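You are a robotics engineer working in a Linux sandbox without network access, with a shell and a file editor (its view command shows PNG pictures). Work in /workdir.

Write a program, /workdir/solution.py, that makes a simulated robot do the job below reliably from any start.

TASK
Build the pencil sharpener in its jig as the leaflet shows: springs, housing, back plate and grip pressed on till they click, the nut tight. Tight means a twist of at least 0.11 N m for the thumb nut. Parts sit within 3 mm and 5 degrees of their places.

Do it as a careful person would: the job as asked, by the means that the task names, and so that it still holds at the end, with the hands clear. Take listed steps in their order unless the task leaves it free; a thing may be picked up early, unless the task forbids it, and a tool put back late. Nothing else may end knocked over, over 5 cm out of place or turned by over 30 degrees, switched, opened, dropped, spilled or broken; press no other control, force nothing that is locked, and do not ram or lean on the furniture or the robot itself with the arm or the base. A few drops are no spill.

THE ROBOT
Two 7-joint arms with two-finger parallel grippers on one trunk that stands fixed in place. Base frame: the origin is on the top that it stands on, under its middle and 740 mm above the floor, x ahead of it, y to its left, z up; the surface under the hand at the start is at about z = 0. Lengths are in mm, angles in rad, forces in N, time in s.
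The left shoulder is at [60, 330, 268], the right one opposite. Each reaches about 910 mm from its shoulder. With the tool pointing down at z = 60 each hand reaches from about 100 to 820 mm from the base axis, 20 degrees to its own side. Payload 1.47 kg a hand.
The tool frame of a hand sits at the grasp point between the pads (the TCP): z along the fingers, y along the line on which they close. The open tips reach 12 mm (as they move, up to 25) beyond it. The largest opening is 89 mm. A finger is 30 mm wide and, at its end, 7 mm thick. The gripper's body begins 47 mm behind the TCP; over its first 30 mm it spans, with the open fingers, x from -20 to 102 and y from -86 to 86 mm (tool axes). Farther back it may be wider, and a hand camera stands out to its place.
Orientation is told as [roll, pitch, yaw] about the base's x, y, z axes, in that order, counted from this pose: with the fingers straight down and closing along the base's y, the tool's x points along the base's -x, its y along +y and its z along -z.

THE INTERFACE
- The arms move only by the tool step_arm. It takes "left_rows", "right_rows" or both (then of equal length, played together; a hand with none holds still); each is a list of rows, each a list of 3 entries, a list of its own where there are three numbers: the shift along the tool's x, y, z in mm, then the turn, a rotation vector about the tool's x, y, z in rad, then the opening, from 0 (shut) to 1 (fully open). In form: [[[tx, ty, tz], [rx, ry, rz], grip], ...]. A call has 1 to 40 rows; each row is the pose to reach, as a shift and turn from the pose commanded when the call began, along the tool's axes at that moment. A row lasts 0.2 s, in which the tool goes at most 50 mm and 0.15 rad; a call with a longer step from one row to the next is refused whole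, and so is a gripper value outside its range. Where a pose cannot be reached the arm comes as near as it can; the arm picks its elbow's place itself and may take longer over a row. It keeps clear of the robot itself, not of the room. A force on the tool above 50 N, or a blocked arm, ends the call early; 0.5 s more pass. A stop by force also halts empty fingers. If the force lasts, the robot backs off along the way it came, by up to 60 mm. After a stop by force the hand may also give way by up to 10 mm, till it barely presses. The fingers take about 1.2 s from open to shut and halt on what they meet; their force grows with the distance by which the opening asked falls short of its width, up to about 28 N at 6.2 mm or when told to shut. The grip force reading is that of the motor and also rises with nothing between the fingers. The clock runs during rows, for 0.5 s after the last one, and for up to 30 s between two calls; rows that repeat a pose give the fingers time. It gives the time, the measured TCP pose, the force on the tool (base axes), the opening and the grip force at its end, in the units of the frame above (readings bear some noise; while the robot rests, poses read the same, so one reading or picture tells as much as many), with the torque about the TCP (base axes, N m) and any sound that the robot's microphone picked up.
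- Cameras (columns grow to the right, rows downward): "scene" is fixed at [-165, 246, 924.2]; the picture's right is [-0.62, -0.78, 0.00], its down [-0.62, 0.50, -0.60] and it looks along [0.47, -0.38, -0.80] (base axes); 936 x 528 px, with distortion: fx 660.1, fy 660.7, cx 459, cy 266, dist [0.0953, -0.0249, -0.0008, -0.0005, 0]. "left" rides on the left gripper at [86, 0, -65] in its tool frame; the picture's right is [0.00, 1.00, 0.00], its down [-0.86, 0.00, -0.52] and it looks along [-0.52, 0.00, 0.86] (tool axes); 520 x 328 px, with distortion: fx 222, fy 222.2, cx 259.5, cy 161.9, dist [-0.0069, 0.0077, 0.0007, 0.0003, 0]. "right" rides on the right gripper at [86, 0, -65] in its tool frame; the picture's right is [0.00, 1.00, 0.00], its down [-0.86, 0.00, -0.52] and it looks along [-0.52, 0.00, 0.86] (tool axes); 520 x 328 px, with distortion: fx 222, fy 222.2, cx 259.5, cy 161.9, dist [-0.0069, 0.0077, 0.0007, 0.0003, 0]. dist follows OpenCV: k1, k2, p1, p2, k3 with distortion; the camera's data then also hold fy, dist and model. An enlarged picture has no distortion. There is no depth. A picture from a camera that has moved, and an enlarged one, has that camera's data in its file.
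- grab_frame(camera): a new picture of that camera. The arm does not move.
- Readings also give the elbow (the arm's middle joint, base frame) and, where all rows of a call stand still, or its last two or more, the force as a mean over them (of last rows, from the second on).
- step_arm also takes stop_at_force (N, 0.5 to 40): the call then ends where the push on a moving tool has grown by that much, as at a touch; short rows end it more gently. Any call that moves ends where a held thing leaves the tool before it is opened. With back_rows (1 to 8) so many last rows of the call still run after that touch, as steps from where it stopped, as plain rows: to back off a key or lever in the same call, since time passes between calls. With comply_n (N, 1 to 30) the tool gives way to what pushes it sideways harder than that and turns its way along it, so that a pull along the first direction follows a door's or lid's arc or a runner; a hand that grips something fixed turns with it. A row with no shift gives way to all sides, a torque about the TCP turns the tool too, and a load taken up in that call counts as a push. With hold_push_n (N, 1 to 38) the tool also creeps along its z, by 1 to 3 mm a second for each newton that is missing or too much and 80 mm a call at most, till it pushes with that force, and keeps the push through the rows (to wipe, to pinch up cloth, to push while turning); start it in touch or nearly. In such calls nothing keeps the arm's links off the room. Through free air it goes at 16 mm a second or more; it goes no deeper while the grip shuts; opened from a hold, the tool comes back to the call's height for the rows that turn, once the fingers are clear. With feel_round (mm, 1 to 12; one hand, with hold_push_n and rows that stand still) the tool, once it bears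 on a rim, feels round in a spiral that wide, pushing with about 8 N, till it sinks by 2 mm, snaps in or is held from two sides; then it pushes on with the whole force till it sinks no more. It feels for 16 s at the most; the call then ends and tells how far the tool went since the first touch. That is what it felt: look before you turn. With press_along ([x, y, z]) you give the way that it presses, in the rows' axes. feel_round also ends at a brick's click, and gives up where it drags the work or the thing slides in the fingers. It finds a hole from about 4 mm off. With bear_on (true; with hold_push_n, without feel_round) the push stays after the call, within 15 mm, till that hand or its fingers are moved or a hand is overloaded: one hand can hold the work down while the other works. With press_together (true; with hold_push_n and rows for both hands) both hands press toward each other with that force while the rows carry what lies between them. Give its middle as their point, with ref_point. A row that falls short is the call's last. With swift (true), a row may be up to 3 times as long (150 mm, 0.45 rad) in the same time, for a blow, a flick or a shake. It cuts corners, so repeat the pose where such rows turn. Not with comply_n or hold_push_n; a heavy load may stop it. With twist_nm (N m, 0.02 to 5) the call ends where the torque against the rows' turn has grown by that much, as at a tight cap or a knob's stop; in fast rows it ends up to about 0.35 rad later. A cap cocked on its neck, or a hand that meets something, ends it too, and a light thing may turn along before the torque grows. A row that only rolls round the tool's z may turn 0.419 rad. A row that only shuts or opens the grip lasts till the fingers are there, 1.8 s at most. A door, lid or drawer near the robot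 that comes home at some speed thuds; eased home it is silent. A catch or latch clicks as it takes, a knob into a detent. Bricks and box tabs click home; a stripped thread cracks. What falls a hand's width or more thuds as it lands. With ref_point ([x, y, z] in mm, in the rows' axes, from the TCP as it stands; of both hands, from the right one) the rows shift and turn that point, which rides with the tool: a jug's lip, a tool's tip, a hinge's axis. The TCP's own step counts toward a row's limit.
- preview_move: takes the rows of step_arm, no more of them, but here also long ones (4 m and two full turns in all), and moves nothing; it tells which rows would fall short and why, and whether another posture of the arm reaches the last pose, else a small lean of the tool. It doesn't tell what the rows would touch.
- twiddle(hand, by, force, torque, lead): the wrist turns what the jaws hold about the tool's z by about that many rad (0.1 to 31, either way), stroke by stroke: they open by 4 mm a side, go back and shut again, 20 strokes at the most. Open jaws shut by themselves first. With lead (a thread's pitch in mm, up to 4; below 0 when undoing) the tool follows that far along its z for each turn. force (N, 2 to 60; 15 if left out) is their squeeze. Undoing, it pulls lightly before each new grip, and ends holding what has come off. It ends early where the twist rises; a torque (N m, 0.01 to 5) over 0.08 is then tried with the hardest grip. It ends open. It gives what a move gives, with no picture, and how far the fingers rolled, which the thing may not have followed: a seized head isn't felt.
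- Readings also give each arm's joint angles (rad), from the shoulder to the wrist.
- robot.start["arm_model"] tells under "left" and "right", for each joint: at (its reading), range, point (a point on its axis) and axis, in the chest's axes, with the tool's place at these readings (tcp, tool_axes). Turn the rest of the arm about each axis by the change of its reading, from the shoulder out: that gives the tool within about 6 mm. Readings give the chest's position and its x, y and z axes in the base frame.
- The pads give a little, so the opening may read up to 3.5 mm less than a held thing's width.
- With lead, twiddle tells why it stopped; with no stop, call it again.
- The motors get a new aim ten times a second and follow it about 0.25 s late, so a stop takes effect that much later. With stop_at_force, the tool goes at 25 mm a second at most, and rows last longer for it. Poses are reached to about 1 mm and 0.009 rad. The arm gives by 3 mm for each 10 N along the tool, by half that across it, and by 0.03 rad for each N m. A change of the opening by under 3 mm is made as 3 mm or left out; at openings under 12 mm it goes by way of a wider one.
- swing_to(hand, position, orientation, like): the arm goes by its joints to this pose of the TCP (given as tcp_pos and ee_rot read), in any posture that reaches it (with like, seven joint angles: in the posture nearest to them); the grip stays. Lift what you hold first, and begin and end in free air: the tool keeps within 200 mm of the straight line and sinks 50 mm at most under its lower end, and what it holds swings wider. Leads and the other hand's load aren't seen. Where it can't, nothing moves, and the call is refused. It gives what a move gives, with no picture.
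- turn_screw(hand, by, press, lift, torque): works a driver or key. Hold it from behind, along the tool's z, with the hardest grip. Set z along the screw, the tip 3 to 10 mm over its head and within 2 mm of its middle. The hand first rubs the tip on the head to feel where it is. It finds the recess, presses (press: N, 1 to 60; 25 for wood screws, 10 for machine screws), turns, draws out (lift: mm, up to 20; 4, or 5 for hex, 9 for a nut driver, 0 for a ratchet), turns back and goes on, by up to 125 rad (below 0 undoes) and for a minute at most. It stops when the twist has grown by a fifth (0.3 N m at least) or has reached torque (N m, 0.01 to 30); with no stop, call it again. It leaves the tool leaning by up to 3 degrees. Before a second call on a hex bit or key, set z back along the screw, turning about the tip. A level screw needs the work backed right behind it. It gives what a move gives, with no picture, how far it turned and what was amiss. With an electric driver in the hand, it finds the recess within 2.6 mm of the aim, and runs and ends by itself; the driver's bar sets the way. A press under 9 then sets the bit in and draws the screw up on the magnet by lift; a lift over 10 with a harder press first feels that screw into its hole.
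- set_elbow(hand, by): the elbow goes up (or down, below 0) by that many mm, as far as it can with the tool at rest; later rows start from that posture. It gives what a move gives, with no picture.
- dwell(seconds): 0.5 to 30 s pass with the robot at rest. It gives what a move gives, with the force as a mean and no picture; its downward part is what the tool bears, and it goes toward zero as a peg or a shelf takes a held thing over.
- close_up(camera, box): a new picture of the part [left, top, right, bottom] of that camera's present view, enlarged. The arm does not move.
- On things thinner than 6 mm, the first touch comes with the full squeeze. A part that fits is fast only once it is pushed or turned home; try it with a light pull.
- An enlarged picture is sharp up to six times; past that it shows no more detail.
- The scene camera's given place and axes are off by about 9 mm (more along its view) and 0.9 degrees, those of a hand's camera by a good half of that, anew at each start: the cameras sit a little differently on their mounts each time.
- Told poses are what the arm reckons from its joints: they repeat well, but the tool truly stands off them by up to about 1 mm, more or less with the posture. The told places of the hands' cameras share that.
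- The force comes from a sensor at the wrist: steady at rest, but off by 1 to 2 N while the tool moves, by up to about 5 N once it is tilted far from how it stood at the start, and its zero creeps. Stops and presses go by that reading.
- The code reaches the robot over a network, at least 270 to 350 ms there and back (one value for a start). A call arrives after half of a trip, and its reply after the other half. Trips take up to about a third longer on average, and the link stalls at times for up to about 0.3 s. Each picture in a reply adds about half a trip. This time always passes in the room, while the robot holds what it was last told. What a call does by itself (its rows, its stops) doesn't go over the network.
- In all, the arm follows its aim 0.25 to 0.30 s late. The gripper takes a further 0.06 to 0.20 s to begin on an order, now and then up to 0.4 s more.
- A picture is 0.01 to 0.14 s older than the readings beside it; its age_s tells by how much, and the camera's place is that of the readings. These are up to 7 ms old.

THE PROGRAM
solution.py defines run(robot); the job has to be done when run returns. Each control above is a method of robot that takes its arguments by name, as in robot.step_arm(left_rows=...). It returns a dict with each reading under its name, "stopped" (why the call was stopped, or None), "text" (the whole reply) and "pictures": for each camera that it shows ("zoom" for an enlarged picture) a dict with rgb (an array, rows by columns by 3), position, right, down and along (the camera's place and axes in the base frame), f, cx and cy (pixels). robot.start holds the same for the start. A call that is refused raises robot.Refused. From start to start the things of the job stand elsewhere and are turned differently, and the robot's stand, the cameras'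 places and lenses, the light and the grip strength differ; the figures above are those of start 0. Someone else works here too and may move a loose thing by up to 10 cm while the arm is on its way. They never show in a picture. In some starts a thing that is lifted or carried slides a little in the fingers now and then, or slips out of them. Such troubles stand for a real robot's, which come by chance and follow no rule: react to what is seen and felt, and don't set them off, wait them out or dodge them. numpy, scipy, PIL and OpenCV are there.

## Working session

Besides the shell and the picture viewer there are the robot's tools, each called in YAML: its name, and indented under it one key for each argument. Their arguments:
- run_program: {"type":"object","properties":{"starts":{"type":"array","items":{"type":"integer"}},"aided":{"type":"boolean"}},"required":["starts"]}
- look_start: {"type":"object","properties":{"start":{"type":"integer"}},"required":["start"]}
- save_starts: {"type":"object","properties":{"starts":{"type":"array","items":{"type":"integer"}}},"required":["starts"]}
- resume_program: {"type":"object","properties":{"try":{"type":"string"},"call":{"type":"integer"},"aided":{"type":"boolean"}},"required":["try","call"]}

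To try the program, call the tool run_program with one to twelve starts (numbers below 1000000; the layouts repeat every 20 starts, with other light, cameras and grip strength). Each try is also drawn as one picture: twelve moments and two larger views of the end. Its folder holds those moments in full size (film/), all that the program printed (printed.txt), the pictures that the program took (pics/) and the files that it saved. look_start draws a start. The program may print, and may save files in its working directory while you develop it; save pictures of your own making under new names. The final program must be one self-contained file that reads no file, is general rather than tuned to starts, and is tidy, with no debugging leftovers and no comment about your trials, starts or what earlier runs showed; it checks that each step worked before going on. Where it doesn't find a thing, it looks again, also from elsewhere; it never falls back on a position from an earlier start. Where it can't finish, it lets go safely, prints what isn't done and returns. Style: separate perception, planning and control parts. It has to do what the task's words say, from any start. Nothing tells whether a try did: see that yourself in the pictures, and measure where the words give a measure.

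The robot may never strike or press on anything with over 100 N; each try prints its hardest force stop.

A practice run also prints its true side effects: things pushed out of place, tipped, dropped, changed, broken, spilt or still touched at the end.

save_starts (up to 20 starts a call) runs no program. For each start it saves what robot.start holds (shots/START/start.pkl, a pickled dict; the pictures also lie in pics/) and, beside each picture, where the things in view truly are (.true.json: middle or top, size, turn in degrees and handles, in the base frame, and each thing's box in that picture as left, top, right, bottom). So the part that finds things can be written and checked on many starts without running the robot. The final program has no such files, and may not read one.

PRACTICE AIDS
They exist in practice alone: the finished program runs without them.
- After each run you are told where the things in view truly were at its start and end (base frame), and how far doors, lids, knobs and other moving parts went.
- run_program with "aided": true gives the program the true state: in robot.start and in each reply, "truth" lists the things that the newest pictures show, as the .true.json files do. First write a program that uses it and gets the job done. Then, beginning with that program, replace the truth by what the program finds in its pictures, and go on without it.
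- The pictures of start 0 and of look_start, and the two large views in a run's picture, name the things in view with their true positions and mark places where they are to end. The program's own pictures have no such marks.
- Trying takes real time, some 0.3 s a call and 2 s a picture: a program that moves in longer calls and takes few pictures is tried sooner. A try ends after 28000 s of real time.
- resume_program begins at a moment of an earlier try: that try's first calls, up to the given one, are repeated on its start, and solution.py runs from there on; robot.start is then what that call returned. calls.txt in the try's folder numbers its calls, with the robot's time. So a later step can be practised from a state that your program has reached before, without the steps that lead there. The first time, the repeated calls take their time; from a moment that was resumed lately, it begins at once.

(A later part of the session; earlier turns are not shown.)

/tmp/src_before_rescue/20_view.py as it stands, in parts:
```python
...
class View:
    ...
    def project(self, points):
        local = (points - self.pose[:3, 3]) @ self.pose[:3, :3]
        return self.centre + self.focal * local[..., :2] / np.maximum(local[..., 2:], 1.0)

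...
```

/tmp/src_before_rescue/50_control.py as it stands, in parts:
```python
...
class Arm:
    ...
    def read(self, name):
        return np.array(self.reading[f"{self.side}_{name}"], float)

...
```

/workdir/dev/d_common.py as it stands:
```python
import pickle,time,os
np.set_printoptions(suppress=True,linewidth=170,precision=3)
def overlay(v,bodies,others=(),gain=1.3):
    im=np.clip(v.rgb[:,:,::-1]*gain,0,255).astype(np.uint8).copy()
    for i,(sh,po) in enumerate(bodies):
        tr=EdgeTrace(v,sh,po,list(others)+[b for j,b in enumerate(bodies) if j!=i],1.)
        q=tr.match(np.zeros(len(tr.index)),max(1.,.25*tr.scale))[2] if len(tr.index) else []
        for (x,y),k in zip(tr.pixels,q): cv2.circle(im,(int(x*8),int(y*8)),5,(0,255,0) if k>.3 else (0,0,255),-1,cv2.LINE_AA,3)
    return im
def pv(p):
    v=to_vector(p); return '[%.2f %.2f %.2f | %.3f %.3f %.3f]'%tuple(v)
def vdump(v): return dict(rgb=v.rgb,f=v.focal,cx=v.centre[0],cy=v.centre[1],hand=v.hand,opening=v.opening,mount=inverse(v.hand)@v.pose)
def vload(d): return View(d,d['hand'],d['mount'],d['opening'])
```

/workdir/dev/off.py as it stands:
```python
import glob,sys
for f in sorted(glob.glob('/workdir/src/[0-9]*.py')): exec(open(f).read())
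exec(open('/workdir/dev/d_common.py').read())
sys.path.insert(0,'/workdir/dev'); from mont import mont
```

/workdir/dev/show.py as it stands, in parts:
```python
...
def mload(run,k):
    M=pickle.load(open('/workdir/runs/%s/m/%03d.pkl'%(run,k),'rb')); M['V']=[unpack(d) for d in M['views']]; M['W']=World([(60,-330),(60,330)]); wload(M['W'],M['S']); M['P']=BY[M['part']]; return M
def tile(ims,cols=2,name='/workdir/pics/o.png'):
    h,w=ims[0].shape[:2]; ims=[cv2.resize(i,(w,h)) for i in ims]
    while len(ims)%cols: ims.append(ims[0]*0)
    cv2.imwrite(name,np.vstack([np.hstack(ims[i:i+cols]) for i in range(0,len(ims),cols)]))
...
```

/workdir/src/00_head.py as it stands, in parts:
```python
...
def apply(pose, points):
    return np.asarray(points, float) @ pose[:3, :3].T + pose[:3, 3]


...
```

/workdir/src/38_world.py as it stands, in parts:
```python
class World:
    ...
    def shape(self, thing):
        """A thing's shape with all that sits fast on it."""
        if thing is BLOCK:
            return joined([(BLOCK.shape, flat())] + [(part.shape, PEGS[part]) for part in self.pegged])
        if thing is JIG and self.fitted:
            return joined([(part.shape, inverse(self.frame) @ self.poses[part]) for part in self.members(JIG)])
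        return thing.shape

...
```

```bash
cd /workdir; for s in 18 11 4 16 10 0; do echo "=== $s"; grep -E "DROP|seek_fallen|slipped|left the tool" runs/043_start$s/log.txt | cut -c1-150; done
```

```text
=== 18
DROP B front plate [234.25  44.11  64.04]
   seek_fallen 019 front plate 0.74 at [208.57  87.08   0.4 ] tilt 0.00 views 6 truth[ 0.5 -0.3 -0.4] yaw -58.0 tilt 0
DROP A spring 1 [ 213.57 -467.88   14.37]
   seek_fallen 034 spring 1 0.67 at [ 215.8  -471.54    5.12] tilt 1.57 views 6 truth[ 0.2 -0.1 -0.1] yaw -140.0 tilt 89
DROP A spring 2 [ 247.16 -496.33   14.57]
   seek_fallen 055 spring 2 0.65 at [ 247.28 -495.91    5.12] tilt 1.56 views 6 truth[ 0.7 -0.6 -0.3] yaw -104.0 tilt 89
   seek_fallen 072 bush 0.81 at [  93.68 -225.1    -0.33] tilt 0.01 views 6 truth[0.4 0.1 0.4] yaw -86.0 tilt 0
DROP B bush [192.07 -94.01  72.5 ]
   seek_fallen 082 bush 0.77 at [177.76 -60.93   7.53] tilt 1.58 views 6 truth[ 0.3  0.1 -0.5] yaw -27.0 tilt 90
   # 497 step_arm stopped in row 10 (right hand): the held thing left the tool; the commanded pose is now the measured one  [274.9, 97.8, 93.3] t 892.
!! Setback in 'fit the bush': the part slipped out of the fingers. call 497
   # 498 step_arm stopped in row 1 (right hand): the held thing left the tool; the commanded pose is now the measured one  [272.4, 96.7, 117.7] t 894.
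!! Setback in 'fit the bush': a move of the right arm ended early: stopped in row 1 (right hand): the held thing left the tool; the commanded pose is 
   seek_fallen 093 bush 0.81 at [248.12  89.21   0.4 ] tilt 0.00 views 6 truth[ 0.9 -0.2 -0.3] yaw 132.0 tilt 0
DROP A roller [ 313.22 -249.68   50.42]
   seek_fallen 133 roller 0.68 at [ 305.17 -251.      5.88] tilt 1.57 views 6 truth[ 1.2 -0.2  0.1] yaw 102.0 tilt 90
DROP B ring gear [ 248.47 -320.93  120.64]
   seek_fallen 164 ring gear 0.78 at [ 222.36 -374.64    0.21] tilt 0.02 views 6 truth[ 0.7 -0.3 -0.2] yaw -59.0 tilt 0
DROP B housing [175.14 -16.93 105.84]
   seek_fallen 190 housing 0.35 at [127.53  96.09   1.51] tilt 0.04 views 6 truth[ 1.4 -1.8  1.5] yaw -154.0 tilt 90
   seek_fallen 191 housing 0.04 at [ 196.74 -235.66    0.12] tilt 0.01 views 6 truth[-100.1  293.7    2.6] yaw -154.0 tilt 90
   seek_fallen 192 housing 0.36 at [124.06  94.92   0.94] tilt 0.03 views 6 truth[ 5.2 -0.9  2.2] yaw -154.0 tilt 90
   seek_fallen 193 housing 0.08 at [ 131.86 -780.81    0.68] tilt 0.04 views 6 truth[-51.7 861.7   2.2] yaw -154.0 tilt 90
   seek_fallen 194 housing 0.44 at [126.03  96.51   1.02] tilt 0.03 views 6 truth[ 2.7 -2.4  1.7] yaw -154.0 tilt 90
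   seek_fallen 195 housing 0.09 at [ -62.38 -522.69    0.2 ] tilt 0.05 views 6 truth[169.7 578.8   2.7] yaw -154.0 tilt 90
   seek_fallen 196 housing 0.10 at [ 198.12 -273.67    0.4 ] tilt 0.00 views 6 truth[-94.9 381.5   2.6] yaw -154.0 tilt 90
   seek_fallen 197 housing 0.07 at [ 343.42 -437.24    0.4 ] tilt 0.00 views 6 truth[-263.   524.1    2.6] yaw -154.0 tilt 90
=== 11
DROP B chuck [146.34 -40.01  99.8 ]
   seek_fallen 010 chuck 0.73 at [154.22 -43.09  -0.65] tilt 0.01 views 6 truth[-0.4  0.8  0.6] yaw -59.0 tilt 0
DROP A spring 1 [ 288.5  -410.41   14.61]
   seek_fallen 034 spring 1 0.65 at [ 292.85 -410.53    4.93] tilt 1.55 views 6 truth[ 0.3 -0.1 -0.2] yaw -107.0 tilt 90
DROP A spring 2 [ 289.58 -446.75   14.7 ]
   seek_fallen 055 spring 2 0.66 at [ 292.73 -448.82    5.14] tilt 1.55 views 6 truth[ 1.1 -0.1 -0.4] yaw -114.0 tilt 89
DROP B bush [ 174.57 -116.28   71.74]
   seek_fallen 075 bush 0.85 at [150.02 -83.83   0.4 ] tilt 0.00 views 6 truth[-0.   0.8 -0.3] yaw -72.0 tilt 0
DROP B ring gear [ 261.35 -251.52   83.54]
   seek_fallen 126 ring gear 0.78 at [ 291.28 -282.61   -0.21] tilt 0.02 views 6 truth[-0.2  0.6  0.2] yaw 108.0 tilt 0
DROP B housing [310.87 232.23  69.7 ]
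   seek_fallen 142 housing 0.30 at [366.32 192.3    0.45] tilt 0.02 views 6 truth[-1.8  1.8  2.5] yaw 24.0 tilt 90
   seek_fallen 143 housing 0.38 at [365.85 195.56  -0.02] tilt 0.01 views 6 truth[-0.9 -2.1  3.1] yaw 24.0 tilt 90
   seek_fallen 144 housing 0.44 at [364.03 195.76   0.51] tilt 0.04 views 6 truth[-0.  -1.2  2.3] yaw 24.0 tilt 90
   seek_fallen 145 housing 0.41 at [366.6  196.54   0.38] tilt 0.03 views 6 truth[-2.4 -2.2  2.4] yaw 24.0 tilt 90
   seek_fallen 146 housing 0.11 at [ 587.72 -699.2     0.27] tilt 0.03 views 6 truth[-220.8  882.7    2.6] yaw 24.0 tilt 90
   seek_fallen 147 housing 0.38 at [367.57 193.6   -0.2 ] tilt 0.02 views 6 truth[-3.3  0.3  2.9] yaw 24.0 tilt 90
   seek_fallen 148 housing 0.38 at [366.71 195.1    0.63] tilt 0.05 views 6 truth[-2.7 -0.3  2.3] yaw 24.0 tilt 90
   seek_fallen 149 housing 0.41 at [367.18 192.18   0.4 ] tilt 0.00 views 6 truth[-2.6  1.8  2.6] yaw 24.0 tilt 90
   seek_fallen 151 housing 0.37 at [319.32 168.37   3.55] tilt 0.06 views 6 truth[-1.9  2.5 -0. ] yaw 24.0 tilt 90
   seek_fallen 152 housing 0.36 at [366.42 194.98   0.84] tilt 0.01 views 6 truth[-1.3 -1.6  2.4] yaw 24.0 tilt 90
   seek_fallen 153 housing 0.36 at [318.14 170.66   1.12] tilt 0.02 views 6 truth[-0.9  0.9  2.2] yaw 24.0 tilt 90
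   seek_fallen 154 housing 0.41 at [366.85 196.83   0.42] tilt 0.03 views 6 truth[-2.7 -2.4  2.4] yaw 24.0 tilt 90
   seek_fallen 155 housing 0.11 at [ 587.1  -699.51    0.12] tilt 0.03 views 6 truth[-220.3  882.9    2.6] yaw 24.0 tilt 90
   seek_fallen 156 housing 0.45 at [318.47 173.81   1.01] tilt 0.04 views 6 truth[-1.9 -1.   2.5] yaw 24.0 tilt 90
   seek_fallen 157 housing 0.34 at [367.08 193.96   0.89] tilt 0.03 views 6 truth[-2.8  0.3  2. ] yaw 24.0 tilt 90
   seek_fallen 158 housing 0.40 at [367.34 192.25   0.4 ] tilt 0.00 views 6 truth[-2.8  1.8  2.6] yaw 24.0 tilt 90
   seek_fallen 160 housing 0.32 at [367.85 189.97   2.75] tilt 0.05 views 6 truth[-2.5  2.5  0.4] yaw 24.0 tilt 90
   seek_fallen 161 housing 0.36 at [366.53 194.93   0.94] tilt 0.01 views 6 truth[-1.4 -1.5  2.3] yaw 24.0 tilt 90
   seek_fallen 162 housing 0.36 at [365.42 192.84   0.  ] tilt 0.02 views 6 truth[-0.8  0.4  2.8] yaw 24.0 tilt 90
   seek_fallen 163 housing 0.41 at [366.82 196.46   0.39] tilt 0.03 views 6 truth[-2.7 -2.   2.4] yaw 24.0 tilt 90
   seek_fallen 164 housing 0.11 at [ 584.78 -699.37    0.31] tilt 0.03 views 6 truth[-217.8  882.9    2.6] yaw 24.0 tilt 90
   seek_fallen 165 housing 0.37 at [366.06 193.35  -0.25] tilt 0.02 views 6 truth[-1.8  0.4  2.9] yaw 24.0 tilt 90
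   seek_fallen 166 housing 0.36 at [319.15 173.27   1.13] tilt 0.05 views 6 truth[-2.6 -0.1  2.2] yaw 24.0 tilt 90
   seek_fallen 167 housing 0.48 at [366.62 195.55  -0.01] tilt 0.03 views 6 truth[-1.6 -2.6  3. ] yaw 24.0 tilt 90
   seek_fallen 169 housing 0.35 at [318.79 168.32   2.78] tilt 0.05 views 6 truth[-1.5  2.7  0.9] yaw 24.0 tilt 90
   seek_fallen 170 housing 0.37 at [364.7  196.09   1.3 ] tilt 0.02 views 6 truth[-0.2 -1.8  1.7] yaw 24.0 tilt 90
   seek_fallen 171 housing 0.41 at [367.74 192.53   0.4 ] tilt 0.00 views 6 truth[-3.2  1.5  2.6] yaw 24.0 tilt 90
   seek_fallen 172 housing 0.41 at [366.94 197.     0.44] tilt 0.03 views 6 truth[-2.7 -2.6  2.4] yaw 24.0 tilt 90
   seek_fallen 173 housing 0.11 at [ 587.68 -699.71    0.3 ] tilt 0.03 views 6 truth[-220.8  883.2    2.6] yaw 24.0 tilt 90
   seek_fallen 174 housing 0.37 at [367.44 193.34  -0.19] tilt 0.02 views 6 truth[-3.2  0.4  2.8] yaw 24.0 tilt 90
   seek_fallen 175 housing 0.38 at [319.14 173.47   1.09] tilt 0.05 views 6 truth[-2.6 -0.3  2.2] yaw 24.0 tilt 90
   seek_fallen 176 housing 0.09 at [-81.48 178.61   0.39] tilt 0.03 views 6 truth[448.4   5.2   2.6] yaw 24.0 tilt 90
=== 4
DROP B chuck [248.59 -75.29  59.87]
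   seek_fallen 010 chuck 0.73 at [216.87 -36.84  -0.08] tilt 0.01 views 6 truth[ 0.7 -0.3  0.1] yaw -90.0 tilt 0
DROP A spring 1 [ 409.42 -356.6    14.35]
   seek_fallen 034 spring 1 0.62 at [ 409.33 -357.74    5.11] tilt 1.56 views 6 truth[ 1.2  0.2 -0.3] yaw -91.0 tilt 90
DROP A spring 2 [ 476.83 -380.71   15.77]
   seek_fallen 055 spring 2 0.65 at [ 475.68 -381.53    5.07] tilt 1.57 views 6 truth[-0.2  0.4 -0.1] yaw -94.0 tilt 90
DROP B drawer [ 215.09 -102.36   83.69]
   seek_fallen 100 drawer 0.11 at [ 336.29 -171.16    0.3 ] tilt 0.01 views 6 truth[-177.5   61.2   -6.3] yaw -69.0 tilt 90
   seek_fallen 101 drawer 0.10 at [ 163.65 -107.87    0.45] tilt 0.03 views 6 truth[-4.6 -1.3 -6.5] yaw -69.0 tilt 90
   seek_fallen 102 drawer 0.10 at [ 164.46 -109.41    0.4 ] tilt 0.00 views 6 truth[-5.5 -0.6 -6.4] yaw -69.0 tilt 90
   seek_fallen 103 drawer 0.07 at [ 158.15 -747.57    0.51] tilt 0.03 views 6 truth[  1.2 638.2  -6.6] yaw -69.0 tilt 90
   seek_fallen 104 drawer 0.32 at [349.32 249.69   0.41] tilt 0.01 views 6 truth[-190.1 -359.8   -6.5] yaw -69.0 tilt 90
   seek_fallen 105 drawer 0.13 at [ 348.99 -793.13    0.4 ] tilt 0.04 views 6 truth[-190.9  682.5   -6.4] yaw -69.0 tilt 90
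   seek_fallen 106 drawer 0.26 at [205.27 -94.74   0.38] tilt 0.01 views 6 truth[-46.1 -15.2  -6.4] yaw -69.0 tilt 90
   seek_fallen 107 drawer 0.10 at [ -112.43 -1130.17     0.38] tilt 0.01 views 6 truth[ 271.2 1020.1   -6.4] yaw -69.0 tilt 90
=== 16
DROP B front plate [190.82   0.07  65.41]
   seek_fallen 024 front plate 0.70 at [201.39  38.6   -0.06] tilt 0.00 views 6 truth[0.2 0.4 0.1] yaw -65.0 tilt 0
DROP B spring 1 [ 359.11 -233.03   83.3 ]
   seek_fallen 039 spring 1 0.64 at [ 365.95 -268.39    5.28] tilt 1.57 views 6 truth[-0.5  0.9 -0.3] yaw -95.0 tilt 89
DROP A spring 2 [ 406.46 -518.56   15.87]
   seek_fallen 065 spring 2 0.66 at [ 404.96 -521.27    5.44] tilt 1.59 views 6 truth[-0.1  0.1 -0.2] yaw -106.0 tilt 89
DROP A bush [ 310.93 -243.54   50.75]
   seek_fallen 090 bush 0.81 at [ 378.05 -256.66    0.4 ] tilt 0.00 views 6 truth[-0.1  0.7 -0.3] yaw -33.0 tilt 0
DROP A roller [ 408.21 -349.22   17.7 ]
   seek_fallen 131 roller 0.73 at [ 406.17 -354.55    6.18] tilt 1.58 views 6 truth[-0.5  0.6 -0.1] yaw -77.0 tilt 90
DROP B crank [ 240.19 -257.3   128.08]
   seek_fallen 213 crank 0.78 at [ 236.27 -374.3    -0.22] tilt 0.02 views 6 truth[-0.4 -0.2  0. ] yaw 114.0 tilt 0
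DROP A thumb nut [ 228.9  -567.86   18.36]
   seek_fallen 232 thumb nut 0.76 at [ 230.3  -569.79    0.13] tilt 0.01 views 6 truth[-0.2 -0.2  0.4] yaw -76.0 tilt 0
=== 10
   # 101 step_arm stopped in row 5 (right hand): the held thing left the tool; the commanded pose is now the measured one  [228.2, 76.7, 87.5] t 175.7
!! Setback in 'fit the front plate': the part slipped out of the fingers. call 101
   seek_fallen 014 front plate 0.72 at [241.5  149.29  -0.41] tilt 0.00 views 6 truth[ 0.5 -0.2  0.4] yaw -62.0 tilt 0
DROP A spring 1 [ 387.69 -305.13   50.26]
   seek_fallen 029 spring 1 0.73 at [ 386.74 -305.64    0.1 ] tilt 0.01 views 6 truth[ 0.2 -0.3  0.4] yaw 78.0 tilt 0
DROP B spring 2 [ 342.25 -185.78   89.06]
   seek_fallen 045 spring 2 0.67 at [ 375.79 -193.39   32.39] tilt 2.76 views 6 truth[ -4.7  -4.7 -14. ] yaw -32.0 tilt 90
   seek_fallen 047 spring 2 0.68 at [ 366.2  -205.35    5.02] tilt 1.57 views 6 truth[-0.7 -0.1  0. ] yaw -32.0 tilt 90
=== 0
   seek_fallen 032 spring 1 0.57 at [ 415.87 -337.16    5.46] tilt 1.57 views 6 truth[-0.6  0.2 -0.4] yaw -51.0 tilt 89
   seek_fallen 033 spring 1 0.62 at [ 416.52 -336.49    5.33] tilt 1.57 views 6 truth[-1.1 -0.6 -0.4] yaw -51.0 tilt 89
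DROP A spring 1 [ 404.44 -367.13   50.29]
   seek_fallen 044 spring 1 0.71 at [ 404.23 -366.78    0.4 ] tilt 0.00 views 6 truth[-0.2 -0.2  0.1] yaw -162.0 tilt 0
DROP B drawer [200.46 -29.7   79.3 ]
   seek_fallen 084 drawer 0.07 at [258.58 -34.63  10.4 ] tilt 0.27 views 6 truth[-1.3  2.8 -9.5] yaw -111.0 tilt 74
   seek_fallen 085 drawer 0.29 at [278.37 -40.27   0.37] tilt 0.03 views 6 truth[-28.1   9.1  -0.4] yaw -111.0 tilt 74
   seek_fallen 086 drawer 0.26 at [302.44 -44.56   0.37] tilt 0.01 views 6 truth[-52.8  12.6  -0.4] yaw -111.0 tilt 74
   seek_fallen 087 drawer 0.18 at [281.23 -59.72   0.37] tilt 0.01 views 6 truth[-31.4  27.7  -0.4] yaw -111.0 tilt 74
   seek_fallen 088 drawer 0.24 at [198.81 219.68   0.32] tilt 0.01 views 6 truth[  51.5 -251.8   -0.4] yaw -111.0 tilt 74
   seek_fallen 089 drawer 0.11 at [ 147.88 -717.86    0.36] tilt 0.01 views 6 truth[101.9 685.7  -0.4] yaw -111.0 tilt 74
   seek_fallen 090 drawer 0.09 at [-155.65   67.59    0.5 ] tilt 0.02 views 6 truth[ 406.  -100.    -0.5] yaw -111.0 tilt 74
   seek_fallen 091 drawer 0.09 at [ 443.77 -743.99    0.7 ] tilt 0.08 views 6 truth[-194.4  710.    -0.7] yaw -111.0 tilt 74
```

```bash
cd /workdir; cat > dev/t28.py <<'EOF'
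import sys
exec(open('/workdir/dev/show.py').read().split("if __name__")[0])
ims=[]
for run,k in zip(sys.argv[1::2],sys.argv[2::2]):
    M=mload(run,int(k)); W=M['W']; P=M['P']; v=M['V'][-1]; c=v.project(apply(M['start'],P.shape.middle)); s=v.focal/110*P.shape.height*.8
    for pose in(None,M['start'],M['pose']):
        im=overlay(v,[(P.shape,pose)] if pose is not None else [],[]); z=im.shape[1]/v.size[0]
        ims.append(cv2.resize(cv2.getRectSubPix(im,(int(2*s*z),int(2*s*z)),tuple(c*z)),(450,450),interpolation=cv2.INTER_CUBIC))
tile(ims,3)
EOF
grep -n "def overlay" -A12 dev/d_common.py | cut -c1-200; python dev/t28.py 043_start0 22 043_start10 55 2>&1 | cut -c1-200 | tail -3; grep -l "left the tool" runs/*/log.txt runs/*/printed.txt 2>/dev/null | head -30
```

```text
3:def overlay(v,bodies,others=(),gain=1.3):
4-    im=np.clip(v.rgb[:,:,::-1]*gain,0,255).astype(np.uint8).copy()
5-    for i,(sh,po) in enumerate(bodies):
6-        tr=EdgeTrace(v,sh,po,list(others)+[b for j,b in enumerate(bodies) if j!=i],1.)
7-        q=tr.match(np.zeros(len(tr.index)),max(1.,.25*tr.scale))[2] if len(tr.index) else []
8-        for (x,y),k in zip(tr.pixels,q): cv2.circle(im,(int(x*8),int(y*8)),5,(0,255,0) if k>.3 else (0,0,255),-1,cv2.LINE_AA,3)
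9-    return im
10-def pv(p):
11-    v=to_vector(p); return '[%.2f %.2f %.2f | %.3f %.3f %.3f]'%tuple(v)
12-def vdump(v): return dict(rgb=v.rgb,f=v.focal,cx=v.centre[0],cy=v.centre[1],hand=v.hand,opening=v.opening,mount=inverse(v.hand)@v.pose)
13-def vload(d): return View(d,d['hand'],d['mount'],d['opening'])
runs/032_start1/log.txt
runs/042_start9/log.txt
runs/043_start10/log.txt
runs/043_start18/log.txt
runs/043_start18/printed.txt
```

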